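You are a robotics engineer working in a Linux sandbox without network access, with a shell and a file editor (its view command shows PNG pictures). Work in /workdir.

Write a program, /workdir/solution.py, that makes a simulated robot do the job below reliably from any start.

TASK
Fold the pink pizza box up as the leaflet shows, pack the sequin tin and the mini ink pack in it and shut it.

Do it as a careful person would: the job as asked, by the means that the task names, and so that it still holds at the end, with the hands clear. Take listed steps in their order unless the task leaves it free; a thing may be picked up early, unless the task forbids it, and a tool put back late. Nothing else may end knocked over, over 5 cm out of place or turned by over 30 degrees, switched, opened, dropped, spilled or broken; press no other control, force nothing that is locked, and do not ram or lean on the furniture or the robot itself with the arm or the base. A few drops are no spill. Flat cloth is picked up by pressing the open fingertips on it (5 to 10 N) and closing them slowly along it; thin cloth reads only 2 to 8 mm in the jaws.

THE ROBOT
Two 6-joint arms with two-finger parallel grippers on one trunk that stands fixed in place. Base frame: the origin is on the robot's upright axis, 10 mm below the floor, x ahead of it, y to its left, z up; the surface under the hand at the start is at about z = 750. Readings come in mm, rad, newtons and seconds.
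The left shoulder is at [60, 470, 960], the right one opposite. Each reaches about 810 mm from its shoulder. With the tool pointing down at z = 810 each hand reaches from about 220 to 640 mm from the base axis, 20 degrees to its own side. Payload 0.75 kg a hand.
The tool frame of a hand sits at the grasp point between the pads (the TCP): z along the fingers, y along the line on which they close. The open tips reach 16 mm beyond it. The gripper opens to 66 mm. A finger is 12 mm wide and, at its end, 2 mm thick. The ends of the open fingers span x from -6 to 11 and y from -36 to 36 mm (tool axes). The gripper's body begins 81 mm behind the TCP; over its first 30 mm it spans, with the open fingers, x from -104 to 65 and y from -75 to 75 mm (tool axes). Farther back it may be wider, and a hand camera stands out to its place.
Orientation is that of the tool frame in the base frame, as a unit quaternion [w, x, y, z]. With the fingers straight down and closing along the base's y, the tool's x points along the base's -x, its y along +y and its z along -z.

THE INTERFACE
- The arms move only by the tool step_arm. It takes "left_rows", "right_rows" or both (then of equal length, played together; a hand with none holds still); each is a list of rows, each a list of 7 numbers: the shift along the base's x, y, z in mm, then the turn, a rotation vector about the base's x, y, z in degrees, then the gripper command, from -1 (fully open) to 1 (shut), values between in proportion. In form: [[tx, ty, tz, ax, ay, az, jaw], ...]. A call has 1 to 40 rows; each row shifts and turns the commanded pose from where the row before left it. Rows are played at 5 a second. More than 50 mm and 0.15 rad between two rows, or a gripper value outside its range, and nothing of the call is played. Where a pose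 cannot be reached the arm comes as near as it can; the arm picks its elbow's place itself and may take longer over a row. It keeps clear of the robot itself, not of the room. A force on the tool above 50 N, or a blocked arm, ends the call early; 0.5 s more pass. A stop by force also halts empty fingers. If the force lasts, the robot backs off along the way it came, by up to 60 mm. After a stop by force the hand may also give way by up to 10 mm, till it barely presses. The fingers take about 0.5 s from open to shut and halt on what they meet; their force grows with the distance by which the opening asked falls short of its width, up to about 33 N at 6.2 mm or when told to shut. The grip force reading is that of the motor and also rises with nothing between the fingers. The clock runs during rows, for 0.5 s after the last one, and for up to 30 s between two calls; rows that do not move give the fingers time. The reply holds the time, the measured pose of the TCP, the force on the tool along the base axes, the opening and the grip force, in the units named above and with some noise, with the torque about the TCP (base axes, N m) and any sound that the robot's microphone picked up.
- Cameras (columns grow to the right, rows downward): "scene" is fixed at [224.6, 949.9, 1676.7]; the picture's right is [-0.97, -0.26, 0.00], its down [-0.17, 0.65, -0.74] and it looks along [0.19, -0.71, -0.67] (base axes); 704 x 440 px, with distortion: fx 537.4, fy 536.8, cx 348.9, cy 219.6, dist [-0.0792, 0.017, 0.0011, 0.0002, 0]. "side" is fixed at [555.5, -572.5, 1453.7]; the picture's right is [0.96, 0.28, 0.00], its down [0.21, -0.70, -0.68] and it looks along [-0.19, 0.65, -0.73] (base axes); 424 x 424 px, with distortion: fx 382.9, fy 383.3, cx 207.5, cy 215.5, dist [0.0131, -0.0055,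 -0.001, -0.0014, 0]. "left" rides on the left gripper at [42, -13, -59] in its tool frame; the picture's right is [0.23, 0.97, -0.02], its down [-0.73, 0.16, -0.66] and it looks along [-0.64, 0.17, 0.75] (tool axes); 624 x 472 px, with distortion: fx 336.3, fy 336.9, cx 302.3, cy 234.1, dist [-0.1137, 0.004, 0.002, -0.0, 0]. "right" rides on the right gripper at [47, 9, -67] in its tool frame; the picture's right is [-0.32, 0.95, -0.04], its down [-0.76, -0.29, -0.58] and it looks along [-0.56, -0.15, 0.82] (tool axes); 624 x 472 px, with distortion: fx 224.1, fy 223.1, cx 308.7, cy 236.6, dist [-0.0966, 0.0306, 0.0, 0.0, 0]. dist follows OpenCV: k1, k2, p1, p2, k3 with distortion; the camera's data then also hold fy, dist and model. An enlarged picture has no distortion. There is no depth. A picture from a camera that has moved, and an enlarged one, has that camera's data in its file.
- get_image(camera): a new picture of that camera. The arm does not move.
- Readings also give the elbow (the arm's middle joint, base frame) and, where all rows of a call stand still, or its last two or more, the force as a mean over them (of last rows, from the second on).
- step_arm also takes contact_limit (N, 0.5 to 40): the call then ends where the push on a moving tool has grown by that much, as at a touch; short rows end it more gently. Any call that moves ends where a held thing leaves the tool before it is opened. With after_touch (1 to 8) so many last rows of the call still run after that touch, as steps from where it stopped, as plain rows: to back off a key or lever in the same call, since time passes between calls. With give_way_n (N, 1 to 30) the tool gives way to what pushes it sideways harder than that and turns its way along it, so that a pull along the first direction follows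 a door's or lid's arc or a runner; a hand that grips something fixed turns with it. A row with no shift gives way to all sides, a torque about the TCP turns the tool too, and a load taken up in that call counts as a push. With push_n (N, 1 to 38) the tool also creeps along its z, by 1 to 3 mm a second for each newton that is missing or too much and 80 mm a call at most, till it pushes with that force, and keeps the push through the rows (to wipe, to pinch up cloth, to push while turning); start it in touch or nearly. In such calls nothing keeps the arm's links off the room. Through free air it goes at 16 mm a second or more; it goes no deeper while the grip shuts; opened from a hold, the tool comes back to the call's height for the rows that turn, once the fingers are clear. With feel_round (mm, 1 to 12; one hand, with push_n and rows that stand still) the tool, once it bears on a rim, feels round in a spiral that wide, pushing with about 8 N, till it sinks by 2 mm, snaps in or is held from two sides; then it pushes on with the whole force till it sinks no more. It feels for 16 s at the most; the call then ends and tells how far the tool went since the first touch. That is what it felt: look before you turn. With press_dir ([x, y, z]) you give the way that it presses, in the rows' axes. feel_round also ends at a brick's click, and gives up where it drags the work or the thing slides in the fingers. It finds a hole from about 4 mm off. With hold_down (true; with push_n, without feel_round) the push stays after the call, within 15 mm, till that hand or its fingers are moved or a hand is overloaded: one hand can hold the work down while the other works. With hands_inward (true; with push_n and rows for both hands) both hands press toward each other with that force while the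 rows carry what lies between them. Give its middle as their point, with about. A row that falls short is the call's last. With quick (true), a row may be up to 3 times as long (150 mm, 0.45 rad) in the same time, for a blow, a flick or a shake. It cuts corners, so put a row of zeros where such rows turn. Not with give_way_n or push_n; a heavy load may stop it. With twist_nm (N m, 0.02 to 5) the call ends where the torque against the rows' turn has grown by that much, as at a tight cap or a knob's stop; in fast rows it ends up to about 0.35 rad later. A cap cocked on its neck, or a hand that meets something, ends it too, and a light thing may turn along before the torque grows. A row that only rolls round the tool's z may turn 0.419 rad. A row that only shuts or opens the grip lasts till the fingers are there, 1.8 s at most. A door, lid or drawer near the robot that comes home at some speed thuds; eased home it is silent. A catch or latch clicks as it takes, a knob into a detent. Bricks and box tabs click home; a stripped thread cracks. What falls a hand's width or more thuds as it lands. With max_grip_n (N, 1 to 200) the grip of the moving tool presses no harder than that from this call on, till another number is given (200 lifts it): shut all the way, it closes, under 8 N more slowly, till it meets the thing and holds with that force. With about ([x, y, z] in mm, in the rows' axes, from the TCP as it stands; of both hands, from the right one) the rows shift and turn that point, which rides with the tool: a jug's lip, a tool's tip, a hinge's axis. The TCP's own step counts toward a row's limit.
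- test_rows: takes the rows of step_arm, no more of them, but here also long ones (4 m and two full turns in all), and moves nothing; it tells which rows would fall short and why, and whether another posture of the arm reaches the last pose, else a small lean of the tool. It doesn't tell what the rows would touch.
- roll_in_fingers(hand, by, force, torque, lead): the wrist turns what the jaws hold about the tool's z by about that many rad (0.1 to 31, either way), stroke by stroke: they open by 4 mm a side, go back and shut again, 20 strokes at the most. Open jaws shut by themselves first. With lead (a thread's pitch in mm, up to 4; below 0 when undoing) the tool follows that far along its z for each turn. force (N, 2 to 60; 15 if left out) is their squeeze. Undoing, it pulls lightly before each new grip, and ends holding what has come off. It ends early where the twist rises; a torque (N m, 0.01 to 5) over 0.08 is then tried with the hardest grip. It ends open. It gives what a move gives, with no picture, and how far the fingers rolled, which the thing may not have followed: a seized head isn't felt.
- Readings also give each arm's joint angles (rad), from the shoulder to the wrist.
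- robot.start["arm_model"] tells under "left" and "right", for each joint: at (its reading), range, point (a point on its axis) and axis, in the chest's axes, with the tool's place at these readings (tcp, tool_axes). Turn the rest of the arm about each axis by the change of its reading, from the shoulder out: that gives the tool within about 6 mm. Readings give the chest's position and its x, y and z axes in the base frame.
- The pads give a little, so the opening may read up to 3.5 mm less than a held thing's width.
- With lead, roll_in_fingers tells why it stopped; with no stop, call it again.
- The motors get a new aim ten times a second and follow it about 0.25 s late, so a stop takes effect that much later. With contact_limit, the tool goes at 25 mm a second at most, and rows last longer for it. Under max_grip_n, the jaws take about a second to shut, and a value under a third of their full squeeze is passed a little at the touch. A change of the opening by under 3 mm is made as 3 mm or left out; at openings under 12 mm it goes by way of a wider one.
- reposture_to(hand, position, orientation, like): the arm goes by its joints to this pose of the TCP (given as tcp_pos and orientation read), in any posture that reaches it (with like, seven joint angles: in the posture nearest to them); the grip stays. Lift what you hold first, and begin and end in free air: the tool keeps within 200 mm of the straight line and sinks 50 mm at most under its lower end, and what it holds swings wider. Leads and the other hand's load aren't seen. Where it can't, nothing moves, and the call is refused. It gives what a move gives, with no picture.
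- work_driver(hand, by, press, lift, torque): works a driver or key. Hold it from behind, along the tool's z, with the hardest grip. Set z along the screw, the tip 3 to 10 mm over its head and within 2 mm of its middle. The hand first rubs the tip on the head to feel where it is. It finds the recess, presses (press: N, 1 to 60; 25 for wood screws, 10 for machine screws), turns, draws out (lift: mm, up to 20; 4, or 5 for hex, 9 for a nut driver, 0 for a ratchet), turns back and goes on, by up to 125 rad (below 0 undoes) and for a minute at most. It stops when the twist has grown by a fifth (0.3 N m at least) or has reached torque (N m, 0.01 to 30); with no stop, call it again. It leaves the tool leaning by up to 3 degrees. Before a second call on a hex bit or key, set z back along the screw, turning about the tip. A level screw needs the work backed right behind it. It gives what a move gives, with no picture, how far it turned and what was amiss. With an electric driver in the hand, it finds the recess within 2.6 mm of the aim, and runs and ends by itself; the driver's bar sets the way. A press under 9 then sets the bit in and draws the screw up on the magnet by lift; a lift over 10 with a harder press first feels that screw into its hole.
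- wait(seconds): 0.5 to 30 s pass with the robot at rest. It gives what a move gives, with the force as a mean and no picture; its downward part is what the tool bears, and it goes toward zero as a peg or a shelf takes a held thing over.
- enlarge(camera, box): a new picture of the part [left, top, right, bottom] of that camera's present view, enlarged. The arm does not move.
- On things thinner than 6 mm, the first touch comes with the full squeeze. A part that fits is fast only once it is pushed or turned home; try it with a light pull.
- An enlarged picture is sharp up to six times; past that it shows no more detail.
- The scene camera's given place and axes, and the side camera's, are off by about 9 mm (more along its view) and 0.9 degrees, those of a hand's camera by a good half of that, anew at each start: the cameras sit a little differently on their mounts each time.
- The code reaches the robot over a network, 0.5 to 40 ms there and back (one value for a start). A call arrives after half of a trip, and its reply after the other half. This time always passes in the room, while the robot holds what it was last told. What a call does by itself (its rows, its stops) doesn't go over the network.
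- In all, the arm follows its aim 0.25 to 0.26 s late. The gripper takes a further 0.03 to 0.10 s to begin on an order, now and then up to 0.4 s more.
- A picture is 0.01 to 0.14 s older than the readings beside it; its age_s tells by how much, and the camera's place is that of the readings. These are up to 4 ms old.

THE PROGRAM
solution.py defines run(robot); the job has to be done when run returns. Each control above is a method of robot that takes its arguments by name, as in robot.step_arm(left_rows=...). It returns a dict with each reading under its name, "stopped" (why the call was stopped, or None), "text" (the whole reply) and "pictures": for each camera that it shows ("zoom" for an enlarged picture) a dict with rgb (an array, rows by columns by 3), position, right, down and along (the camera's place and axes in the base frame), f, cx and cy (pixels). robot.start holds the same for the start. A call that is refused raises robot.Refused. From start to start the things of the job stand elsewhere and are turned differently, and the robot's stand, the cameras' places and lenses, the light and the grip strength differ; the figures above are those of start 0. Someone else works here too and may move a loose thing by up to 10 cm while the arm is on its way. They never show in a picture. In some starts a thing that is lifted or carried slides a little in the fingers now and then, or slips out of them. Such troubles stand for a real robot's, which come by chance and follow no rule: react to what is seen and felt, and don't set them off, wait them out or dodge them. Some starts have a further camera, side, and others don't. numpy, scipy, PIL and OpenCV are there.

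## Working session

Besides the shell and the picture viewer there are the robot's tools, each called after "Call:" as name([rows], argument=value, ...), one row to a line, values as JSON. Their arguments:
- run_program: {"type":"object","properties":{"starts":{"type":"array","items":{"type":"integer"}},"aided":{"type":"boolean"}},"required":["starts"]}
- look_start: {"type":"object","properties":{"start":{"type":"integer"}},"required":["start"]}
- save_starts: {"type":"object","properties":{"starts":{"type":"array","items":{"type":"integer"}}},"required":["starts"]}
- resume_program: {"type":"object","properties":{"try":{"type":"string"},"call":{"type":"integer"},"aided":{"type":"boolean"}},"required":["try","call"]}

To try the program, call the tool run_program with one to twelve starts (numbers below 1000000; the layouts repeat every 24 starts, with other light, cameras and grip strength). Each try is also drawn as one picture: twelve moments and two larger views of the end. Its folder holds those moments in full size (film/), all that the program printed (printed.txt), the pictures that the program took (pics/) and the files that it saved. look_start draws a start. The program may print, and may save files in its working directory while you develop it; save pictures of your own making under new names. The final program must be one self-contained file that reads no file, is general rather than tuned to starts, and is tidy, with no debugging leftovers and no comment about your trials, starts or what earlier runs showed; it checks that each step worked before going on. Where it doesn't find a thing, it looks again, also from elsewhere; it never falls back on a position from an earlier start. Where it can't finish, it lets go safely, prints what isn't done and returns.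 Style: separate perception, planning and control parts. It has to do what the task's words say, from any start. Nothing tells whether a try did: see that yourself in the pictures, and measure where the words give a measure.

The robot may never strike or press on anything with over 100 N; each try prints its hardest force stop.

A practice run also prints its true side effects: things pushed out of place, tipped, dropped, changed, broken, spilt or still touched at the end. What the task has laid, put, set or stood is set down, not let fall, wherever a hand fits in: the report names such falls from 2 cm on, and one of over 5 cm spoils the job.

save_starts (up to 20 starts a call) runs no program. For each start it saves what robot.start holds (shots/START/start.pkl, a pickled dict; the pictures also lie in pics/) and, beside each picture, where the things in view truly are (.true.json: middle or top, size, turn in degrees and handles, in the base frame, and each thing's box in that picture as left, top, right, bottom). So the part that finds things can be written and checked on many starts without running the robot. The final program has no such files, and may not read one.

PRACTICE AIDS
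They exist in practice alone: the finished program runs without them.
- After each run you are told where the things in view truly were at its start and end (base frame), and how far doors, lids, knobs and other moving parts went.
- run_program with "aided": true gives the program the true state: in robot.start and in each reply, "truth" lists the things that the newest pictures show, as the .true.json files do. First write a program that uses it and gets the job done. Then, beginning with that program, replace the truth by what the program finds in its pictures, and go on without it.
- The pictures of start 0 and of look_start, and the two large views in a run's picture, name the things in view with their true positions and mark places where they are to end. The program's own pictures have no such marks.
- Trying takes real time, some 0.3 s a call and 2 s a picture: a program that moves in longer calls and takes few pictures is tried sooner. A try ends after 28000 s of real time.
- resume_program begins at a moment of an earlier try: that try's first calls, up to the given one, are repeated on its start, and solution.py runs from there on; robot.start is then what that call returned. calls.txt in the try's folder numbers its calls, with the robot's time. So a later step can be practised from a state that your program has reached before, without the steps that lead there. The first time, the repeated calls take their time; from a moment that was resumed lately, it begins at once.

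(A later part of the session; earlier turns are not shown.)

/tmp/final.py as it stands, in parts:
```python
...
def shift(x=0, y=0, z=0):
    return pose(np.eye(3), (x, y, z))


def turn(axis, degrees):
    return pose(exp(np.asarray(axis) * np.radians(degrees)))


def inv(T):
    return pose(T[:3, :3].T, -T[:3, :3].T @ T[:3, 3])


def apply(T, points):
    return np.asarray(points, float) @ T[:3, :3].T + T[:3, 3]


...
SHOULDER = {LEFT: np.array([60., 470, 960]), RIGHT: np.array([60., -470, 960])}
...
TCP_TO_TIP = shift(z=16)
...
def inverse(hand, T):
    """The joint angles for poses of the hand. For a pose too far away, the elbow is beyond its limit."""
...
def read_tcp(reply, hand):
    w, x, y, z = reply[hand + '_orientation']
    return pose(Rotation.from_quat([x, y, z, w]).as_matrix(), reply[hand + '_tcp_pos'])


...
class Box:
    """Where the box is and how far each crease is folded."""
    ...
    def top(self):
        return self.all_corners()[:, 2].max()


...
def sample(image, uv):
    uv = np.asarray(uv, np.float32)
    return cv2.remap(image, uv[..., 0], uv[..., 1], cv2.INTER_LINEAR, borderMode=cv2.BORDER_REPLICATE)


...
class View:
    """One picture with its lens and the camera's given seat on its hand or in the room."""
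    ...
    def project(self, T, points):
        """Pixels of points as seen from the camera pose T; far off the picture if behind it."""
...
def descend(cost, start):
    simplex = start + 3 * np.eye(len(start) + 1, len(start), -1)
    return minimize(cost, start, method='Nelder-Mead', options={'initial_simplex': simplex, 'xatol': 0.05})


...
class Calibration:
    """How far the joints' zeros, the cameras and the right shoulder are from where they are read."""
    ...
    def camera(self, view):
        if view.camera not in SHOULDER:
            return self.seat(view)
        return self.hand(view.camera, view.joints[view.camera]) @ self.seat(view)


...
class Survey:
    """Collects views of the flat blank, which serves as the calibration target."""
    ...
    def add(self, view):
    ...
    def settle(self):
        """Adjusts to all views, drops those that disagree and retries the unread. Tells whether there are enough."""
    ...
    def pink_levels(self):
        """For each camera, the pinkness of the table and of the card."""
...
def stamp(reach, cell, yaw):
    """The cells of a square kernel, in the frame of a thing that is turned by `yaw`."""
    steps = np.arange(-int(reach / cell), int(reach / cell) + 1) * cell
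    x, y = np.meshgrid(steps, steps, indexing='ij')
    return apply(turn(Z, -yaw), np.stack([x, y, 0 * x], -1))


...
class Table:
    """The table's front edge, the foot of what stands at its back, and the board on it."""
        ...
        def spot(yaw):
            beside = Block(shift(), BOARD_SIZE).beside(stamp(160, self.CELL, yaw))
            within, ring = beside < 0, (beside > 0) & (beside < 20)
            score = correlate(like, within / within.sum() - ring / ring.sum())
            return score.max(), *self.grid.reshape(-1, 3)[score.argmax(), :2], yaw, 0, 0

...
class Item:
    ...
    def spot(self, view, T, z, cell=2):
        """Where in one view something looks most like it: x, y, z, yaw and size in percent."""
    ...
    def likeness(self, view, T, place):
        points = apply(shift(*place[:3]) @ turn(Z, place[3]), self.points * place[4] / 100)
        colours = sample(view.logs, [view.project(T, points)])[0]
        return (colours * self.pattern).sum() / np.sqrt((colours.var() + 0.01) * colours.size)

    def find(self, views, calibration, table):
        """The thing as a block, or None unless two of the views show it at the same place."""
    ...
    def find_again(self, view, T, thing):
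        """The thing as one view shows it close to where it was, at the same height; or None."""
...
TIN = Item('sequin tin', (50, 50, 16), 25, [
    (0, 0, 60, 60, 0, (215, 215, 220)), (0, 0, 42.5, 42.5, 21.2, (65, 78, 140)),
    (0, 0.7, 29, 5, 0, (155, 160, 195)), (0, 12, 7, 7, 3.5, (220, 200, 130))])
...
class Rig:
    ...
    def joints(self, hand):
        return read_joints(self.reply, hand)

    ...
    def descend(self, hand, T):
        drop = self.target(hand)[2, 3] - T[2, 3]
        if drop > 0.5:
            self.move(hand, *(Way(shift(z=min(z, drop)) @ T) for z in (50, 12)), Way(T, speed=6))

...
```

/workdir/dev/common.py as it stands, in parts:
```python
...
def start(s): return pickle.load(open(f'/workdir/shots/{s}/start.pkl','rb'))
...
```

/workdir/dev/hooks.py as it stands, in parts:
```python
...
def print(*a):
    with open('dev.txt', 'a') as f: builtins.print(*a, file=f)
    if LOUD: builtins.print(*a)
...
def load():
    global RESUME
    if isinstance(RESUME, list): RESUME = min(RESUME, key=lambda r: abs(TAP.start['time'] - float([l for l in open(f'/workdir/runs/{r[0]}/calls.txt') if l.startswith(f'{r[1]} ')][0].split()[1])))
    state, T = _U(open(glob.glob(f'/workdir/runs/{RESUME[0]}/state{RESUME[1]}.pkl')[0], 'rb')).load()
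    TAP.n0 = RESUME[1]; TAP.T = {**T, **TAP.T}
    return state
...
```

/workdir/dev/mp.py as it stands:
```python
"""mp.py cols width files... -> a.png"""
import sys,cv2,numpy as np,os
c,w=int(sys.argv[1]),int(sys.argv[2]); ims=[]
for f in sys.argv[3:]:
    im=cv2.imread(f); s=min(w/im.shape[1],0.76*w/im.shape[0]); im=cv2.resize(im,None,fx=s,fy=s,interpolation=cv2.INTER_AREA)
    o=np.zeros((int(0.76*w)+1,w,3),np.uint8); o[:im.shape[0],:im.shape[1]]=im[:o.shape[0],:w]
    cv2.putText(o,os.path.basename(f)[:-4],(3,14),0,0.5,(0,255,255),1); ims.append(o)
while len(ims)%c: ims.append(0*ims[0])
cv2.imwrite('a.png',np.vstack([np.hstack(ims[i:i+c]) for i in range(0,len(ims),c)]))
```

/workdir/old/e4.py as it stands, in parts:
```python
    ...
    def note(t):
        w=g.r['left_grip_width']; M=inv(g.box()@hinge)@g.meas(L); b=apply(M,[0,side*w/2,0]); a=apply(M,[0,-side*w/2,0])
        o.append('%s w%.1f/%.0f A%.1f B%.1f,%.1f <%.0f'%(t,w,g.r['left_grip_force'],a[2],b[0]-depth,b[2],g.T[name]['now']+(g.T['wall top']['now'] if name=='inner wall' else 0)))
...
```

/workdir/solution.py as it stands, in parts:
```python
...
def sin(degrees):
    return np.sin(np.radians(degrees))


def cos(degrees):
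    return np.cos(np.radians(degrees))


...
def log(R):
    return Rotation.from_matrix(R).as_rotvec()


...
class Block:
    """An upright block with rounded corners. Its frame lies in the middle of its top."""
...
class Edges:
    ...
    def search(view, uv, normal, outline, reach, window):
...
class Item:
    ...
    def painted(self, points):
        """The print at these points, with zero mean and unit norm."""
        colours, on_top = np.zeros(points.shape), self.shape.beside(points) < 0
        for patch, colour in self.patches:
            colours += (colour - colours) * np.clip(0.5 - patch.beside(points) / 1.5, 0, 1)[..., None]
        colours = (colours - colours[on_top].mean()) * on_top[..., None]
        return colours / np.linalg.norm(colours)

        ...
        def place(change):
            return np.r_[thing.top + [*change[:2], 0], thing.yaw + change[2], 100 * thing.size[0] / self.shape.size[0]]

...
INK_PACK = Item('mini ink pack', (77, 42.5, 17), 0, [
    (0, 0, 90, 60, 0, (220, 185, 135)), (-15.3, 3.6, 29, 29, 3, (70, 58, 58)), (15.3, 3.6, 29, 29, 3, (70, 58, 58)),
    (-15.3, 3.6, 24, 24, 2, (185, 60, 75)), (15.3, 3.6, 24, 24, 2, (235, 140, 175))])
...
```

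View /workdir/dev/a.png

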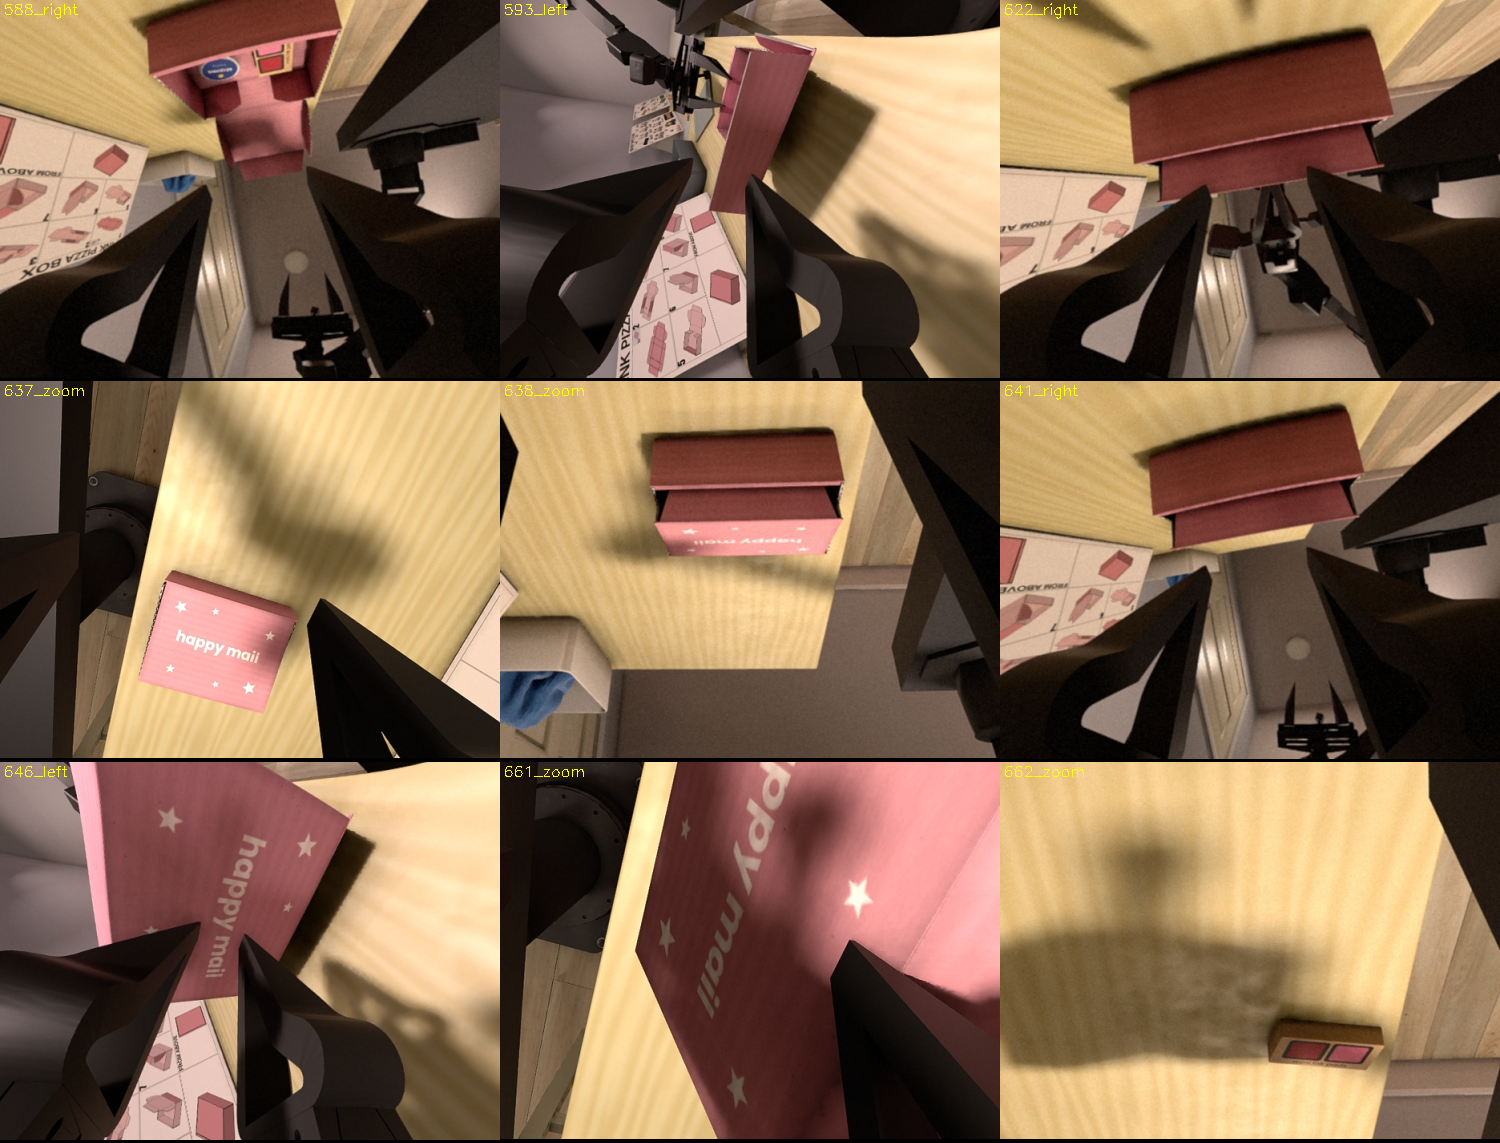

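```bash
cd /workdir; sed -n '1,/^class Survey/p' src/b_perception.py; sed -n '/^class Tracker/,$p' src/b_perception.py; cat runs/082_start240/pics/622_right.json; echo; cat runs/082_start240/pics/637_zoom.json
```

```text
from a_geometry import *
# ======================================================================================
# Perception
# ======================================================================================

TABLE_GUESS = 742
FAINT_DROP, CLEAR_DROP = 0.035, 0.06
PLACE_SPREADS = {'x': 15, 'y': 15, 'yaw': 6}
BOARD_SIZE, BOARD_HEIGHT = (155, 205), 8
TUB_HEIGHT, LEAFLET_SLOPE = 95, 0.55


def sample(image, uv):
    uv = np.asarray(uv, np.float32)
    return cv2.remap(image, uv[..., 0], uv[..., 1], cv2.INTER_LINEAR, borderMode=cv2.BORDER_REPLICATE)


def pinkness(red, green, blue):
    """High on the card, low on the table. Where red is burnt out, short of white, it is judged by the blue."""
    burnt = np.clip((red - 244) / 8, 0, 1) * np.clip((251 - green) / 6, 0, 1)
    red = red + burnt * np.maximum(0, 1.3 * blue - red)
    return 0.45 * np.log(red + 8) + 0.55 * np.log(blue + 8) - np.log(green + 8)


class View:
    """One picture with its lens and the camera's given seat on its hand or in the room."""

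    def __init__(self, camera, picture, reading):
        self.camera, self.rgb = camera, picture['rgb']
        U, _, V = np.linalg.svd(np.array([picture['right'], picture['down'], picture['along']], float).T)
        self.seat = pose(U @ V, picture['position'])
        self.joints = {hand: read_joints(reading, hand) for hand in SHOULDER}
        if camera in SHOULDER:
            self.seat = inv(read_tcp(reading, camera) @ TCP_TO_TIP) @ self.seat
        self.focal = np.array([picture['f'], picture.get('fy', picture['f'])], float)
        self.centre = np.array([picture['cx'], picture['cy']], float)
        self.dist = np.array(picture.get('dist', np.zeros(5)), float)
        self.size = np.array(self.rgb.shape[1::-1])
        smooth = cv2.GaussianBlur(self.rgb.astype(np.float32), (0, 0), 0.7)
        self.logs = np.log(smooth + 8)
        self.pink, self.least_drop = pinkness(*smooth.transpose(2, 0, 1)), FAINT_DROP
        self.light = self.logs.mean(2)
        dark = (smooth.max(2) < 62).astype(np.uint8)
        self.robot = cv2.dilate(cv2.erode(dark, np.ones((7, 7))), np.ones((11, 11)))

    def project(self, T, points):
        """Pixels of points as seen from the camera pose T; far off the picture if behind it."""
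        C = (np.asarray(points, float) - T[:3, 3]) @ T[:3, :3]
        k1, k2, p1, p2, k3 = self.dist
        depth = np.maximum(C[..., 2], 1e-2)
        x, y = C[..., 0] / depth, C[..., 1] / depth
        r2 = np.minimum(x * x + y * y, 2.6)
        k = 1 + r2 * (k1 + r2 * (k2 + r2 * k3))
        a, b = np.clip(x, -2, 2), np.clip(y, -2, 2)
        u = x * k + 2 * p1 * a * b + p2 * (r2 + 2 * a * a)
        v = y * k + 2 * p2 * a * b + p1 * (r2 + 2 * b * b)
        return np.clip(np.stack([u, v], -1) * self.focal + self.centre, -2e4, 2e4)

    def rays(self, T, uv):
        K = np.array([[self.focal[0], 0, self.centre[0]], [0, self.focal[1], self.centre[1]], [0, 0, 1]])
        xy = cv2.undistortPoints(np.asarray(uv, float).reshape(-1, 1, 2), K, self.dist).reshape(-1, 2)
        return np.c_[xy, np.ones(len(xy))] @ T[:3, :3].T

    def shows(self, uv):
        """Whether pixels are in the picture and not taken by the robot's dark body."""
        inside = np.all((uv > 2) & (uv < self.size - 3), -1)
        at = np.clip(np.round(uv).astype(int), 0, self.size - 1)
        return inside & (self.robot[at[..., 1], at[..., 0]] == 0)


def edge_samples(step=4):
    """Points along the cuts and creases of the flat blank."""
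    rows = []
    for number, name in enumerate(HINGES, 1):
        panel = PANELS[name]
        for i in (0, *panel.cut):
            n = int(np.linalg.norm(panel.edges[i]) / step)
            for t in (np.arange(n) + 0.5) / max(n, 1):
                point = panel.corners[i] + t * panel.edges[i]
                if name == 'inner wall' and i == 2 and 28 < abs(point[0]) < 62:
                    point = point + 2 * panel.normals[i]
                rows.append((number, point, unit(panel.edges[i]), panel.normals[i], i == 0))
    return [np.array(column) for column in zip(*rows)]


EDGE_PANEL, EDGE_POINT, EDGE_ALONG, EDGE_OUT, EDGE_IS_CREASE = edge_samples()


def place_points(box, panels, points):
    T = np.array([box.placed[name] for name in PANELS])[panels]
    return np.einsum('nij,nj->ni', T[:, :3, :3], points) + T[:, :3, 3]


def first_hits(box, eye, points):
    """For rays from the eye through the points: how far along (1 at the point) each meets each panel."""
    hits = np.full((len(PANELS), len(points)), np.inf)
    for number, (name, panel) in enumerate(PANELS.items()):
        T = inv(box.placed[name])
        start, rays = apply(T, eye), (points - eye) @ T[:3, :3].T
        t = -start[2] / np.where(np.abs(rays[:, 2]) < 1e-9, 1e-9, rays[:, 2])
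        met = start + rays * t[:, None]
        inside = np.all(met @ panel.normals.T <= (panel.corners * panel.normals).sum(1), 1) & (t > 0)
        hits[number, inside] = t[inside]
    return hits


class Edges:
    """The box's edges that were found in a view, within `reach` pixels of where they were expected.

    The outline shows as a drop in pinkness, an edge in front of other card as a step in brightness.
    """

    def __init__(self, view, T, box, reach, without=()):
        self.view = view
        eye = T[:3, 3]
        absent = np.isin(list(PANELS), list(without))
        facing = np.array([np.sign(apply(inv(box.placed[name]), eye)[2]) for name in PANELS])
        faces = np.array([box.placed[name][:3, 2] for name in PANELS]) * facing[:, None]
        points = EDGE_POINT + np.outer(facing[EDGE_PANEL], Z) * CARD / 2
        placed = place_points(box, EDGE_PANEL, points)
        uv = view.project(T, placed)
        along = unit(view.project(T, place_points(box, EDGE_PANEL, points + EDGE_ALONG)) - uv)
        normal = along[:, ::-1] * [1, -1]
        outward = ((view.project(T, place_points(box, EDGE_PANEL, points + EDGE_OUT)) - uv) * normal).sum(1)
        normal *= np.sign(outward)[:, None]
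        window = int(np.clip(reach / 2, 3, 8))
        hits = first_hits(box, eye, placed)
        beyond = first_hits(box, eye, eye + view.rays(T, np.clip(uv + normal * (window + 1), -50, view.size + 50)))
        hits[absent] = beyond[absent] = hits[EDGE_PANEL, np.arange(len(placed))] = np.inf
        outline = np.isinf(beyond.min(0))
        distinct = outline | ((faces[EDGE_PANEL] * faces[beyond.argmin(0)]).sum(1) < cos(30))
        edge_on = (faces[EDGE_PANEL] * unit(eye - placed)).sum(1) < 0.12
        keep = (hits.min(0) > 0.997) & view.shows(uv) & distinct & ~absent[EDGE_PANEL] & ~(edge_on & EDGE_IS_CREASE)
        uv, normal, self.expected = uv[keep], normal[keep], EDGE_PANEL[keep]
        offset, self.strength = self.search(view, uv, normal, outline[keep], reach, window)
        found = self.strength > 1
        self.panels, self.points, self.outline = self.expected[found], points[keep][found], outline[keep][found]
        self.normal, self.pixels = normal[found], (uv + normal * offset[:, None])[found]

    @staticmethod
    def search(view, uv, normal, outline, reach, window):
        if not len(uv):
            return np.zeros(0), np.zeros(0)
        steps = np.arange(-reach - window - 1, reach + window + 1.1, 0.5)
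        line = uv[:, None] + normal[:, None] * steps[:, None]
        k = 2 * window
        kernel = np.r_[np.ones(k), 0, -np.ones(k)].astype(np.float32)[None] / k
        drop = np.where(outline[:, None], cv2.filter2D(sample(view.pink, line), -1, kernel) / view.least_drop,
                        np.abs(cv2.filter2D(sample(view.light, line), -1, kernel)) / 0.1)
        clear = cv2.erode(view.shows(line).astype(np.uint8), np.ones((1, 2 * k + 1)))
        drop, steps = (drop * clear)[:, k:-k], steps[k:-k]
        best = drop[:, 2:-2].argmax(1) + 2
        a, b, c = (drop[np.arange(len(uv)), best + i] for i in (-2, 0, 2))
        offset = steps[best] + np.clip(0.5 * (a - c) / np.minimum(a - 2 * b + c, -1e-6), -1, 1)
        return offset, np.where(b >= np.maximum(a, c), b, 0)

    def misses(self, T, box):
        uv = self.view.project(T, place_points(box, self.panels, self.points))
        return ((uv - self.pixels) * self.normal).sum(1)


def soften(residuals, scale):
    """Residuals whose squares sum to the Cauchy loss."""
    return np.sign(residuals) * np.sqrt(np.log1p((residuals / scale) ** 2))


def solve(residuals, spread, start=None, rounds=6):
    """Gauss-Newton steps for unknowns that have a normal prior of this spread about zero."""
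    spread = np.asarray(spread, float)
    start = np.zeros(len(spread)) if start is None else start / spread
    return spread * least_squares(lambda x: np.r_[residuals(x * spread), x], start,
                                  diff_step=None, max_nfev=rounds, method='trf', x_scale=3).x


def descend(cost, start):
    simplex = start + 3 * np.eye(len(start) + 1, len(start), -1)
    return minimize(cost, start, method='Nelder-Mead', options={'initial_simplex': simplex, 'xatol': 0.05})


def table_grid(z, cell):
    x, y = np.meshgrid(np.arange(0, 860, cell), np.arange(-620, 800, cell), indexing='ij')
    return np.stack([x, y, np.full(x.shape, z)], -1).astype(float)


def find_blank(view, T, z, cell=4):
    """The place of the flat blank on the table that best explains the pink in a view."""
    grid = table_grid(z, cell)
    uv = view.project(T, grid)
    seen, pink = view.shows(uv).astype(np.float32), sample(view.pink, uv)
    pink = np.clip(pink, *np.percentile(pink[seen > 0], (40, 98))) if seen.any() else pink
    size, best = 2 * int(330 / cell) + 1, (-np.inf, None)
    for yaw in range(-180, 180, 6):
        blank, shape = Box({'x': 0, 'y': 0, 'z': 0, 'yaw': yaw}), np.zeros((size, size), np.float32)
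        for name in PANELS:
            cv2.fillConvexPoly(shape, np.round(blank.corners(name)[:, 1::-1] / cell + size // 2).astype(np.int32), 1)
        ring = cv2.dilate(shape, cv2.getStructuringElement(cv2.MORPH_ELLIPSE, (17, 17))) - shape
        (n_in, s_in), (n_out, s_out) = ([correlate(image, mask) for image in (seen, pink * seen)]
                                        for mask in (shape, ring))
        n_in, n_out = np.maximum(n_in, 1), np.maximum(n_out, 1)
        score = (s_in / n_in - s_out / n_out) * np.sqrt(n_in * n_out / (n_in + n_out))
        if score.max() > best[0]:
            x, y, _ = grid.reshape(-1, 3)[score.argmax()]
            best = score.max(), Box({'x': x, 'y': y, 'z': z, 'yaw': yaw})
    return best[1]


def resect(view, T, box, reaches):
    """Moves the camera till the box's edges fit. Gives them, or None if too few of them fit."""
    x = np.zeros(6)
    for reach in reaches:
        edges = Edges(view, T @ small_motion(x), box, reach)
        if len(edges.pixels) < 30:
            return None
        x = solve(lambda x: soften(edges.misses(T @ small_motion(x), box), max(0.7, reach / 6)),
                  [0.06] * 3 + [15] * 3, x, 15)
    good = np.abs(edges.misses(T @ small_motion(x), box)) < 1.5
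    return edges if good.sum() > max(40, 0.6 * len(edges.expected)) else None


class Calibration:
    """How far the joints' zeros, the cameras and the right shoulder are from where they are read."""

    def __init__(self, errors=None):
        self.errors = errors or {}

    def zero_error(self, hand):
        return self.errors.get(hand + ' joints', np.zeros(6))

    def footing(self, hand):
        return small_motion(self.errors.get(hand + ' shoulder', np.zeros(6)))

    def hand(self, hand, joints):
        return self.footing(hand) @ forward(hand, joints + self.zero_error(hand))

    def seat(self, view):
        error = self.errors.get(view.camera, np.zeros(6))
        return pose(exp(error[:3]) @ view.seat[:3, :3], view.seat[:3, 3] + error[3:])

    def camera(self, view):
        if view.camera not in SHOULDER:
            return self.seat(view)
        return self.hand(view.camera, view.joints[view.camera]) @ self.seat(view)


def calibrate(all_edges, blank):
    """Finds the calibration and the blank's place with which all views of the blank agree."""
    spreads = {}
    for camera in sorted({edges.view.camera for edges in all_edges}):
        spreads[camera] = [0.01] * 3 + [8] * 3
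        if camera in SHOULDER:
            spreads[camera + ' joints'] = [0.01] * 3 + [0.04] * 3
        if camera == RIGHT:
            spreads[camera + ' shoulder'] = [0.002] * 3 + [6] * 3

    def unpack(x):
        moved = blank.but({key: blank[key] + d for key, d in zip(('x', 'y', 'z', 'yaw'), x)})
        return Calibration(dict(zip(spreads, x[4:].reshape(-1, 6)))), moved

    def residuals(x, scale):
        calibration, box = unpack(x)
        return np.concatenate([0.5 * soften(edges.misses(calibration.camera(edges.view), box), scale)
                               for edges in all_edges])

    x, spread = None, np.r_[60, 60, 15, 10, np.concatenate(list(spreads.values()))]
    for scale in (20, 4, 1):
        x = solve(lambda x: residuals(x, scale), spread, x, 12)
    return unpack(x)


class Survey:
class Tracker:
    """Fits the half-folded box to views from calibrated cameras. Reaches and tolerances are in mm."""

    def __init__(self, views, calibration, pink_levels, near):
        self.sights, self.masks = [], []
        for view in views:
            T, (table, card) = calibration.camera(view), pink_levels[view.camera]
            view.least_drop = np.clip((card - table) / 2, FAINT_DROP, CLEAR_DROP)
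            mask = np.clip(1.5 * (view.pink - (table + card) / 2) / view.least_drop, -1, 1) * (view.robot == 0)
            self.sights.append((view, T, view.focal[0] / np.linalg.norm(T[:3, 3] - near)))
            self.masks.append(mask[::4, ::4])

    def overlap(self, corners):
        """How much more pink than other things there is in the silhouette."""
        total = 0
        for (view, T, scale), mask in zip(self.sights, self.masks):
            shape = np.zeros(mask.shape, np.uint8)
            for outline in np.split(view.project(T, corners).astype(np.int32), CORNER_COUNTS[:-1]):
                cv2.fillConvexPoly(shape, outline, 1, shift=2)
            total += mask[shape > 0].sum() / scale ** 2
        return total

    def slide(self, box):
        """Slides and turns the box onto the pink."""
        corners = apply(inv(box.frame), box.all_corners())
        moves = np.array([(x, y, a / 3) for x in (0, -1, 1) for y in (0, -1, 1) for a in (0, -1, 1)])
        place, step = np.array([box['x'], box['y'], box['yaw']]), 48
        while step > 2:
            best = np.argmax([self.overlap(apply(shift(x, y, box['z']) @ turn(Z, yaw), corners))
                              for x, y, yaw in place + step * moves])
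            place, step = place + step * moves[best], step if best else step / 2
        return box.but(zip(('x', 'y', 'yaw'), place))

    def edges(self, box, reach, without):
        return [Edges(view, T, box, max(1, round(reach * scale)), without) for view, T, scale in self.sights]

    def support(self, box, without=(), tolerance=1.5):
        """For each panel: how many of its edge points should show, and how many of them do."""
        expected = found = np.zeros(len(PANELS))
        for edges, (_, T, scale) in zip(self.edges(box, tolerance + 1, without), self.sights):
            closeness = np.exp(-0.5 * (edges.misses(T, box) / scale / tolerance) ** 2)
            expected = expected + np.bincount(edges.expected, minlength=len(PANELS))
            found = found + np.bincount(edges.panels, closeness, len(PANELS))
        return expected, found

    def evidence(self, box, without=(), tolerance=1.5):
        expected, found = self.support(box, without, tolerance)
        return found.sum() - 0.3 * expected.sum()

    def refine(self, box, spreads, reaches, without=()):
        """Adjusts the values named in `spreads` till the edges fit."""
        def changed(x):
            return box.but({key: box[key] + d for key, d in zip(spreads, x)})

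        def residuals(x):
            moved = changed(x)
            return np.concatenate([soften(edges.misses(T, moved) / scale, max(0.8, reach / 4))
                                   * np.where(edges.outline, 1, 0.5)
                                   for edges, (_, T, scale) in zip(found, self.sights)])

        x = np.zeros(len(spreads))
        for reach in reaches:
            found = self.edges(changed(x), reach, without)
            x = solve(residuals, list(spreads.values()), x)
        return changed(x)

    def align(self, box, without):
        """Shifts each camera by the little that makes its view agree with the box, for the arms have some play."""
        for i, (view, T, scale) in enumerate(self.sights):
            x = np.zeros(3)
            for reach in (6, 3):
                edges = Edges(view, shift(*x) @ T, box, max(1, round(reach * scale)), without)
                x = solve(lambda x: soften(edges.misses(shift(*x) @ T, box) / scale, reach / 4)[edges.outline],
                          (1, 1, 0.3), x)
            self.sights[i] = view, shift(*x) @ T, scale

    def scan(self, box, names, afresh):
        """Tries all angles of these creases from the base outward; afresh, without the panels still to come."""
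        names = [name for name in HINGES if name in names]
        for i, name in enumerate(names):
            without = hanging_on(names[i + 1:]) if afresh else ()
            box = max((box.but({name: angle}) for angle in (box[name], *range(0, 125, 4))),
                      key=lambda bent: self.evidence(bent, without, 2) - 0.3 * abs(bent[name] - box[name]))
            box = self.refine(box, {name: 3}, (3,), without)
        return box

    def locate(self, starts, without=()):
        """The place that fits best, searched from these."""
        starts = *starts, *map(self.slide, starts)
        return max((self.refine(start, PLACE_SPREADS, (16, 8, 4, 2), without) for start in starts),
                   key=lambda moved: self.evidence(moved, without))

    def relocate(self, box):
        """The box where it is now; a place far from the known one has to fit clearly better."""
        near, anywhere = self.refine(box, PLACE_SPREADS, (8, 4, 2)), self.locate([box])
        return anywhere if self.evidence(anywhere) > max(self.evidence(near), 0) + 30 else near

    def likeliest(self, guesses, loose, favour=0):
        """The one of these boxes that fits best once its place and loose creases are adjusted, the first favoured."""
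        spreads = {**PLACE_SPREADS, **dict.fromkeys(loose, 2)}
        fitted = [self.refine(self.locate([guess]), spreads, (6, 3, 2)) for guess in guesses]
        return max(fitted, key=lambda box: self.evidence(box) + favour * (box is fitted[0]))

    def track(self, box, expected, loose):
        """The box as it is now, and the share of its edges that show.

        `expected` holds the values that the last action should have changed, `loose` the creases that can have moved.
        """
        def polish(box, without=()):
            return self.refine(box, {**PLACE_SPREADS, **dict.fromkeys(sorted(loose), 2)}, (6, 3, 2), without)

        angles = {name: expected[name] for name in HINGES if name in expected}
        unsure = hanging_on(angles)
        located = polish(self.locate([box.but(expected)] + [box] * ('x' in expected), unsure), unsure)
        self.align(located, unsure)
        guesses = [located.but(angles)] + [located.but({name: box[name] for name in angles})] * (len(angles) > 1)
        guesses += [self.scan(located, angles, True)] * (len(angles) > 1)
        guesses = [located.but(angles)] + [self.scan(guess, angles, False) for guess in guesses if angles]
        box = max(map(polish, guesses), key=lambda guess: self.evidence(guess) - 0.5 * sum(
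            min(abs(guess[name] - angle), 30) for name, angle in angles.items()))
        amiss = [name for name, e, f in zip(PANELS, *self.support(box)) if f < 0.4 * e - 3]
        amiss = {*amiss, *(PANELS[name].parent for name in amiss)} & set(loose)
        if amiss:
            box = max((box, *(polish(self.scan(box, amiss, afresh)) for afresh in (False, True))),
                      key=lambda guess: self.evidence(guess) + 5 * (guess is box))
        expected, found = self.support(box)
        return box, found.sum() / max(expected.sum(), 150)


class Eyes:
    """Takes pictures."""

    def __init__(self, robot, rig):
        self.robot, self.rig = robot, rig
        self.calibration, self.pink_levels = Calibration(), {}
        self.wide = {camera: View(camera, picture, robot.start) for camera, picture in robot.start['pictures'].items()}
        self.fixed = [camera for camera in self.wide if camera not in SHOULDER]

    def view(self, camera):
        return View(camera, self.robot.get_image(camera=camera)['pictures'][camera], self.rig.reply)

    def close_up(self, camera, points, margin=45):
        """A view that is enlarged round these points."""
        wide = self.wide[camera]
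        T = self.calibration.seat(wide)
        if camera in SHOULDER:
            T = self.calibration.hand(camera, self.rig.joints(camera)) @ T
        uv = wide.project(T, points)
        pad = margin * wide.focal[0] / np.linalg.norm(points.mean(0) - T[:3, 3])
        share = max(((np.ptp(uv, axis=0) + 2 * pad) / wide.size).max(), 1 / 6)
        if share > 0.75:
            return self.view(camera)
        size = wide.size * share
        corner = np.clip((uv.min(0) + uv.max(0) - size) / 2, 0, wide.size - size)
        reply = self.robot.enlarge(camera=camera, box=[int(v) for v in (*corner, *(corner + size))])
        return View(camera, reply['pictures']['zoom'], self.rig.reply)

    def tracker(self, cameras, corners, margin):
        views = [self.close_up(camera, corners, margin) for camera in cameras if camera in self.pink_levels]
        return Tracker(views, self.calibration, self.pink_levels, corners.mean(0))
{"position": [326.2, -59.1, 834.7], "right": [-0.9446, 0.2619, 0.1977], "down": [0.2, -0.0182, 0.9796], "along": [0.2601, 0.9649, -0.0352], "f": 246.4, "cx": 323.1, "cy": 229.8, "fy": 247.0, "dist": [-0.1473, 0.0385, -0.0024, 0.0014, 0], "model": "radial", "age_s": 0.088}
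{"position": [334.1, 331.2, 1187.2], "right": [0.965, 0.2582, 0.0447], "down": [0.2294, -0.9151, 0.3316], "along": [0.1265, -0.3097, -0.9424], "f": 437.9, "cx": 309.8, "cy": 283.5, "age_s": 0.08}
```

```bash
cd /workdir/dev; P=../runs/082_start243/pics; python3 mp.py 4 300 $(ls $P/*.png | tail -8)
```

```text
(no output)
```

View /workdir/dev/a.png

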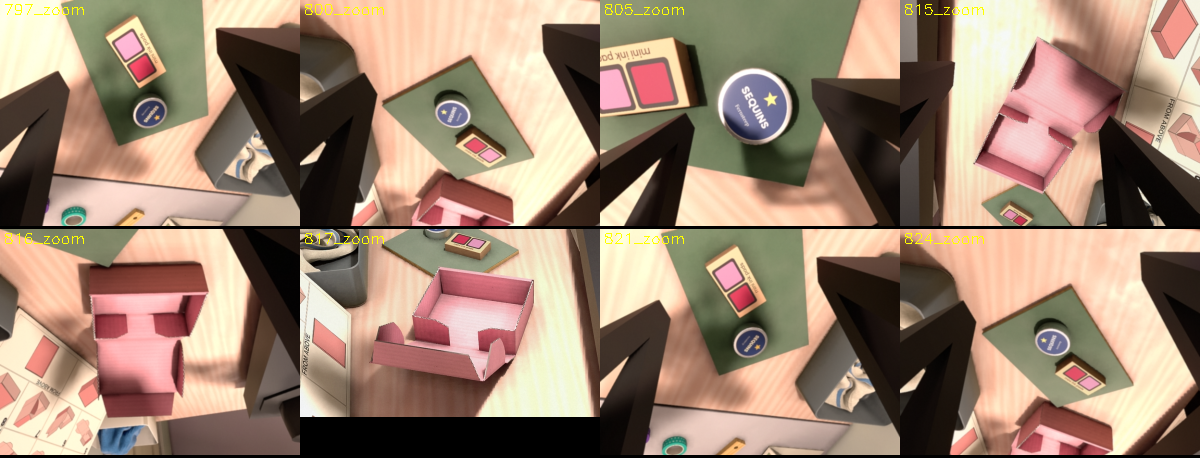

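Call:
save_starts(starts=[240,241,242,243,244,245,246,247,248])

```text
shots/240: start.pkl, pics/000_scene.true.json, pics/000_right.true.json, pics/000_left.true.json, pics/000_side.true.json
shots/241: start.pkl, pics/000_scene.true.json, pics/000_right.true.json, pics/000_left.true.json, pics/000_side.true.json
shots/242: start.pkl, pics/000_scene.true.json, pics/000_right.true.json, pics/000_left.true.json, pics/000_side.true.json
shots/243: start.pkl, pics/000_scene.true.json, pics/000_right.true.json, pics/000_left.true.json, pics/000_side.true.json
shots/244: start.pkl, pics/000_scene.true.json, pics/000_right.true.json, pics/000_left.true.json, pics/000_side.true.json
shots/245: start.pkl, pics/000_scene.true.json, pics/000_right.true.json, pics/000_left.true.json, pics/000_side.true.json
shots/246: start.pkl, pics/000_scene.true.json, pics/000_right.true.json, pics/000_left.true.json, pics/000_side.true.json
shots/247: start.pkl, pics/000_scene.true.json, pics/000_right.true.json, pics/000_left.true.json, pics/000_side.true.json
shots/248: start.pkl, pics/000_scene.true.json, pics/000_right.true.json, pics/000_left.true.json, pics/000_side.true.json
```

```bash
cd /workdir; sed -n '/^class Survey/,/^class Table/p' src/b_perception.py; grep -n "def read_joints" -A12 src/a_geometry.py; ls runs/082_start243/pics | grep png | head -26 | tr '\n' ' '; ls runs/082_start243/pics | grep png | tail -36 | tr '\n' ' '; cat dev/common.py | head -20
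```

```text
class Survey:
    """Collects views of the flat blank, which serves as the calibration target."""

    def __init__(self):
        self.calibration, self.blank = Calibration(), None
        self.found, self.unread = [], []

    def count(self, camera):
        return sum(edges.view.camera == camera for edges in self.found)

    def add(self, view):
        T, known = self.calibration.camera(view), self.count(view.camera)
        on_hand = view.camera in SHOULDER
        blank = find_blank(view, T, TABLE_GUESS) if on_hand and not known else self.blank
        edges = resect(view, T, blank, (40, 24, 12, 6, 3) if on_hand else (70, 40, 20, 10, 5, 3))
        if edges:
            self.found.append(edges)
            self.blank = self.blank or blank
            if on_hand and known in (0, 2):
                self.adjust()
        else:
            self.unread.append(view)

    def adjust(self):
        self.calibration, self.blank = calibrate(self.found, self.blank)

    def settle(self):
        """Adjusts to all views, drops those that disagree and retries the unread. Tells whether there are enough."""
        for _ in range(2 if self.found else 0):
            unread, self.unread = self.unread, []
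            for view in unread:
                self.add(view)
            self.adjust()
            self.found = [edges for edges in self.found if np.median(np.abs(
                edges.misses(self.calibration.camera(edges.view), self.blank))) < 1.5] or self.found[:1]
        return min(self.count(LEFT), self.count(RIGHT)) >= 7

    def pink_levels(self):
        """For each camera, the pinkness of the table and of the card."""
        levels = {}
        for edges in self.found:
            across = edges.pixels + 4 * np.multiply.outer([1, -1], edges.normal)
            levels.setdefault(edges.view.camera, []).extend(sample(edges.view.pink, across).T)
        return {camera: np.median(values, 0) for camera, values in levels.items()}


def stamp(reach, cell, yaw):
    """The cells of a square kernel, in the frame of a thing that is turned by `yaw`."""
    steps = np.arange(-int(reach / cell), int(reach / cell) + 1) * cell
    x, y = np.meshgrid(steps, steps, indexing='ij')
    return apply(turn(Z, -yaw), np.stack([x, y, 0 * x], -1))


def correlate(image, kernel):
    return cv2.filter2D(image.astype(np.float32), -1, kernel.astype(np.float32), borderType=cv2.BORDER_CONSTANT)


class Table:
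180:def read_joints(reply, hand):
181-    q = np.delete(np.array(reply[hand + '_joint angles']), 2)
182-    return q * [-1, 1, 1, -1, 1, -1] if hand == LEFT else q
183-
184-
185-def read_tcp(reply, hand):
186-    w, x, y, z = reply[hand + '_orientation']
187-    return pose(Rotation.from_quat([x, y, z, w]).as_matrix(), reply[hand + '_tcp_pos'])
188-
189-
190-# ---- The box. Its frame lies in the middle of the base's card: x across, y toward the lid. ----
191-
192-CARD = 1.6
000_left.png 000_right.png 000_scene.png 000_side.png 009_left.png 012_left.png 016_left.png 019_left.png 023_left.png 026_left.png 030_left.png 034_left.png 037_left.png 042_right.png 046_right.png 050_right.png 054_right.png 057_right.png 061_right.png 065_right.png 068_right.png 072_right.png 074_zoom.png 075_zoom.png 079_left.png 083_left.png 690_zoom.png 697_zoom.png 698_zoom.png 699_zoom.png 703_zoom.png 706_zoom.png 711_zoom.png 721_zoom.png 722_zoom.png 723_zoom.png 726_zoom.png 729_zoom.png 734_zoom.png 745_zoom.png 746_zoom.png 747_zoom.png 750_zoom.png 753_zoom.png 758_zoom.png 768_zoom.png 769_zoom.png 770_zoom.png 773_zoom.png 777_zoom.png 782_zoom.png 792_zoom.png 793_zoom.png 794_zoom.png 797_zoom.png 800_zoom.png 805_zoom.png 815_zoom.png 816_zoom.png 817_zoom.png 821_zoom.png 824_zoom.png import json,glob,pickle,numpy as np
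def truth(s):
    T={}
    for f in sorted(glob.glob(f'/workdir/shots/{s}/pics/*.true.json')):
        for t in json.load(open(f))['things']: T[t['name']]=t
    return T
def start(s): return pickle.load(open(f'/workdir/shots/{s}/start.pkl','rb'))
import sys; sys.path.append('/workdir/src')
np.set_printoptions(precision=2,suppress=True,linewidth=200)
def loadlog(n): return pickle.load(open(sorted(glob.glob(f'/workdir/runs/{n}')or glob.glob(f'/workdir/runs/{n}*'))[-1]+'/log.pkl','rb'))
```

```bash
cd /workdir/dev; cat > rp.py <<'EOF'
"""Replay(run): views rebuilt from the pics of an unaided run (needs save_starts)"""
from common import *
from e_job import *
import os
class Replay:
    def __init__(s,run):
        s.d=glob.glob(f'/workdir/runs/{run}')[0]; s.n=int(s.d.split('start')[-1]); s.start=start(s.n)
        s.wide={c:View(c,p,s.start) for c,p in s.start['pictures'].items()}
        s.files={int(os.path.basename(f).split('_')[0]):f for f in glob.glob(s.d+'/pics/*.png')}; s.nums=sorted(s.files)[1:]
        c=s.d+'/cal.pkl'
        if not os.path.exists(c):
            sv=Survey()
            for i in s.nums[:18+len(s.wide)-2]: sv.add(s.view(i))
            sv.settle(); t=Table(sv); pickle.dump((sv.calibration.errors,sv.pink_levels(),sv.blank.values,t.z),open(c,'wb'))
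        e,s.levels,b,s.z=pickle.load(open(c,'rb')); s.cal=Calibration(e); s.blank=Box(b)
    def view(s,i,cam=None):
        f=s.files[i]; p=json.load(open(f[:-3]+'json')); p['rgb']=cv2.imread(f)[...,::-1].copy(); name=f.split('_')[-1][:-4]
        if name!='zoom': cam=name
        for c in s.wide:
            if c not in SHOULDER and np.allclose(p['position'],s.start['pictures'][c]['position'],atol=1): cam=c
        v=View(cam,p,s.start)
        if cam in SHOULDER:
            T=read_tcp(s.start,cam)@TCP_TO_TIP@v.seat; v.seat=s.wide[cam].seat; v.joints[cam]=inverse(cam,T@inv(v.seat))
        return v
EOF
python3 - <<'EOF'
from rp import *
R=Replay('082_start243'); print(R.blank.values['x'],R.blank['y'],R.z,{k:np.round(v,3) for k,v in R.cal.errors.items() if 'right' in k})
for a,b,c in ((703,706,711),(797,800,805)):
    vs=[R.view(i,'right') for i in (a,b,c)]
    t=TIN.find(vs[:2],R.cal,R); print(t.top,t.yaw,t.size,TIN.last)
    T=R.cal.camera(vs[2]); s=TIN.find_again(vs[2],T,t); print(TIN.last, T[:3,3])
    print('spot',TIN.spot(vs[2],T,t.top[2]))
    t=TIN.find(vs,R.cal,R); print(t.top,t.yaw,t.size,TIN.last)
EOF
```

```text
257.3617900821812 259.3172242313843 743.1709845584271 {'right': array([ 0.  , -0.01,  0.  , -3.85,  2.45, -1.6 ]), 'right joints': array([ 0.01,  0.  ,  0.01,  0.01, -0.01,  0.02]), 'right shoulder': array([-0.  ,  0.  ,  0.  , -1.01,  1.25,  7.52])}
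[ 437.49 -161.5   773.14] -94.66952264545807 [48.92 48.92 15.66] [np.float64(0.834274358330966), np.float64(0.8449013885623773)]
[np.float64(0.5123230057283427)] [ 454.97 -161.3   891.54]
spot [ 438.   -162.    773.14  270.    100.  ]
[ 437.53 -161.66  773.19] -94.36727009843342 [48.92 48.92 15.65] [np.float64(0.834009453623418), np.float64(0.8432025296351943), np.float64(0.3721644649327241)]
[ 437.49 -161.53  773.03] -94.63277981289603 [48.97 48.97 15.67] [np.float64(0.8367712761816088), np.float64(0.8472115696156218)]
[np.float64(0.5013405056544411)] [ 455.22 -160.92  889.56]
spot [ 438.   -164.    773.03  270.    100.  ]
[ 437.54 -161.66  773.07] -94.57545180257006 [48.93 48.93 15.66] [np.float64(0.8363533252822593), np.float64(0.8465847674336137), np.float64(0.3301828554273161)]
```

```bash
cd /workdir/dev; grep -h "   seen" ../runs/0{64,69,7?}_*/dev.txt | awk '{print $2}' | sort | uniq -c | tr '\n' ';'; python3 - <<'EOF'
from rp import *
R=Replay('082_start243')
vs=[R.view(i,'right') for i in (703,706,711)]
t=TIN.find(vs[:2],R.cal,R); v=vs[2]; T=R.cal.camera(v)
p0=np.r_[t.top,t.yaw,100*t.size[0]/50]
f=descend(lambda c:-TIN.likeness(v,T,p0+np.r_[c[:2],0,c[2:]]),np.array([0,-2,0,0.])); print(f.x,f.fun)
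ims=[]
for vv,p in ((vs[0],p0),(vs[1],p0),(v,p0),(v,p0+np.r_[f.x[:2],0,f.x[2:]])):
    g=stamp(32,0.22,0); pts=apply(shift(*p[:3])@turn(Z,p[3]),g*p[4]/100); im=sample(vv.rgb,vv.project(R.cal.camera(vv),pts)).copy()
    r=np.linalg.norm(g,axis=-1); im[(abs(r-25)<.12)|(abs(r-21.2)<.12)]=(255,0,0); ims.append(im)
cv2.imwrite('a.png',np.hstack(ims)[...,::-1])
EOF
```

```text
      1 -0.0;      1 0.2;      2 0.5;      7 0.6;     13 0.7;     46 0.8;      8 0.9;[ 0.84 -1.42  0.68 -0.34] -0.5131840345928386
```

View /workdir/dev/a.png

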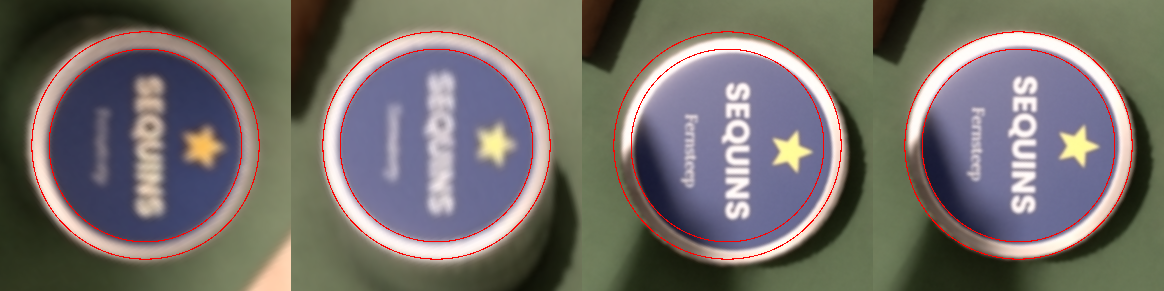

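```bash
cd /workdir/dev; cat > itds.py <<'EOF'
# dataset of item views: (item name, [views: two search + close], cal errors, z)
from common import *
from e_job import *
import re,os
os.makedirs('/tmp/it',exist_ok=True)
for d in sorted(glob.glob('/workdir/runs/0[67][0-9]_start*')):
    if not os.path.exists(d+'/log.pkl') or re.search(r'^RESUME ?= ?[(\[]',open(d+'/solution.py').read(),re.M): continue
    txt=open(d+'/dev.txt').read()
    if '   seen' not in txt: continue
    L=pickle.load(open(d+'/log.pkl','rb')); note=[n for n in pickle.load(open(d+'/notes.pkl','rb')) if n[0]=='look'][0]
    def view(i):
        j=max(k for k in range(i) if 'right_tcp_pos' in L[k][2] and L[k][0] not in('enlarge','get_image')); P=L[i][2]['pictures']
        return P.get('zoom') or P['right'], {k:v for k,v in L[j][2].items() if k.startswith(('left_','right_'))}
    pics=[i for i,(n,k,r) in enumerate(L) if k.get('camera')=='right']
    lines=txt.split('\n'); out=[]
    for a,l in enumerate(lines):
        if l.startswith('   seen') and 'None' not in l:
            m=[re.match(r'(\d+)  item (\w+)',x) for x in lines[:a]]; m=[x for x in m if x][-1]
            nxt=int(re.search(r'\d+',lines[a+1]).group())
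            out.append((m.group(2),[view(i) for i in [i for i in pics if i<=int(m.group(1))][-2:]+[i for i in pics if i<nxt][-1:]],note[7],note[6]['z']))
    pickle.dump(out,open('/tmp/it/'+os.path.basename(d),'wb')); del L
EOF
python3 itds.py; cat > ite.py <<'EOF'
from rp import *
from types import SimpleNamespace as NS
def variant(item,deg):
    x,y=item.points[:,:2].T/30
    Q=np.linalg.qr(np.array([x**i*y**j for i in range(deg+1) for j in range(deg+1-i)]).T)[0]
    flat=lambda c:c-(Q@(Q.T@c.mean(1)))[:,None]
    pat=flat(item.painted(item.points)); pat/=np.linalg.norm(pat)
    def f(view,T,place):
        pts=apply(shift(*place[:3])@turn(Z,place[3]),item.points*place[4]/100)
        c=flat(sample(view.logs,[view.project(T,pts)])[0]); return (c*pat).sum()/np.sqrt((c.var()+0.01)*c.size)
    return f
def cases():
    R=Replay('082_start243'); yield '243',TIN,[R.view(i,'right') for i in (703,706,711)],R.cal,R.z
    for f in sorted(glob.glob('/tmp/it/*')):
        for n,vs,e,z in pickle.load(open(f,'rb')): yield f[8:],TIN if n=='ST' else INK_PACK,[View('right',*v) for v in vs],Calibration(e),z-1
res={}; rng=np.random.default_rng(0)
for name,it,vs,cal,z in cases():
    it.likeness=variant(it,0); t=it.find(vs[:2],cal,NS(z=z))
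    if not t: print(name,'notfound'); continue
    T=cal.camera(vs[2]); p=np.r_[t.top,t.yaw,100*t.size[0]/it.shape.size[0]]
    offs=[r*np.array([cos(a),sin(a),0]) for r,a in zip((25,35,50),rng.uniform(0,360,3))]
    for deg in (0,3,5):
        it.likeness=variant(it,deg); row=[min(it.likeness(v,cal.camera(v),p) for v in vs[:2])]
        it.find_again(vs[2],T,t); row+=it.last; neg=[]
        for o in offs: it.find_again(vs[2],T,Block(shift(*o)@t.frame,t.size)); neg+=it.last
        res.setdefault((it.name,deg),[]).append(row+[max(n for n in neg+[0] if n<row[1]-.03)])
for k,v in res.items():
    v=np.array(v); print(k,len(v),'far',np.sort(v[:,0])[[0,1,2,len(v)//2]],'close',np.sort(v[:,1])[[0,1,2,len(v)//2]],'neg',np.sort(v[:,2])[[len(v)//2,-3,-2,-1]])
EOF
timeout 570 python3 ite.py
```

```text
069_start28 notfound
069_start30 notfound
069_start47 notfound
('sequin tin', 0) 25 far [0.67 0.71 0.75 0.84] close [0.51 0.63 0.63 0.8 ] neg [0.23 0.26 0.28 0.3 ]
('sequin tin', 3) 25 far [0.63 0.71 0.73 0.82] close [0.72 0.72 0.73 0.8 ] neg [0.28 0.32 0.35 0.36]
('sequin tin', 5) 25 far [0.56 0.62 0.72 0.76] close [0.65 0.66 0.67 0.74] neg [0.23 0.27 0.3  0.36]
('mini ink pack', 0) 27 far [0.61 0.65 0.68 0.8 ] close [0.56 0.56 0.6  0.76] neg [0.39 0.53 0.54 0.54]
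('mini ink pack', 3) 27 far [0.58 0.7  0.71 0.83] close [0.71 0.73 0.77 0.82] neg [0.39 0.5  0.51 0.56]
('mini ink pack', 5) 27 far [0.61 0.69 0.69 0.82] close [0.75 0.75 0.77 0.83] neg [0.45 0.51 0.51 0.57]Traceback (most recent call last):
  File "/workdir/dev/itds.py", line 10, in <module>
    L=pickle.load(open(d+'/log.pkl','rb')); note=[n for n in pickle.load(open(d+'/notes.pkl','rb')) if n[0]=='look'][0]
EOFError: Ran out of input
```

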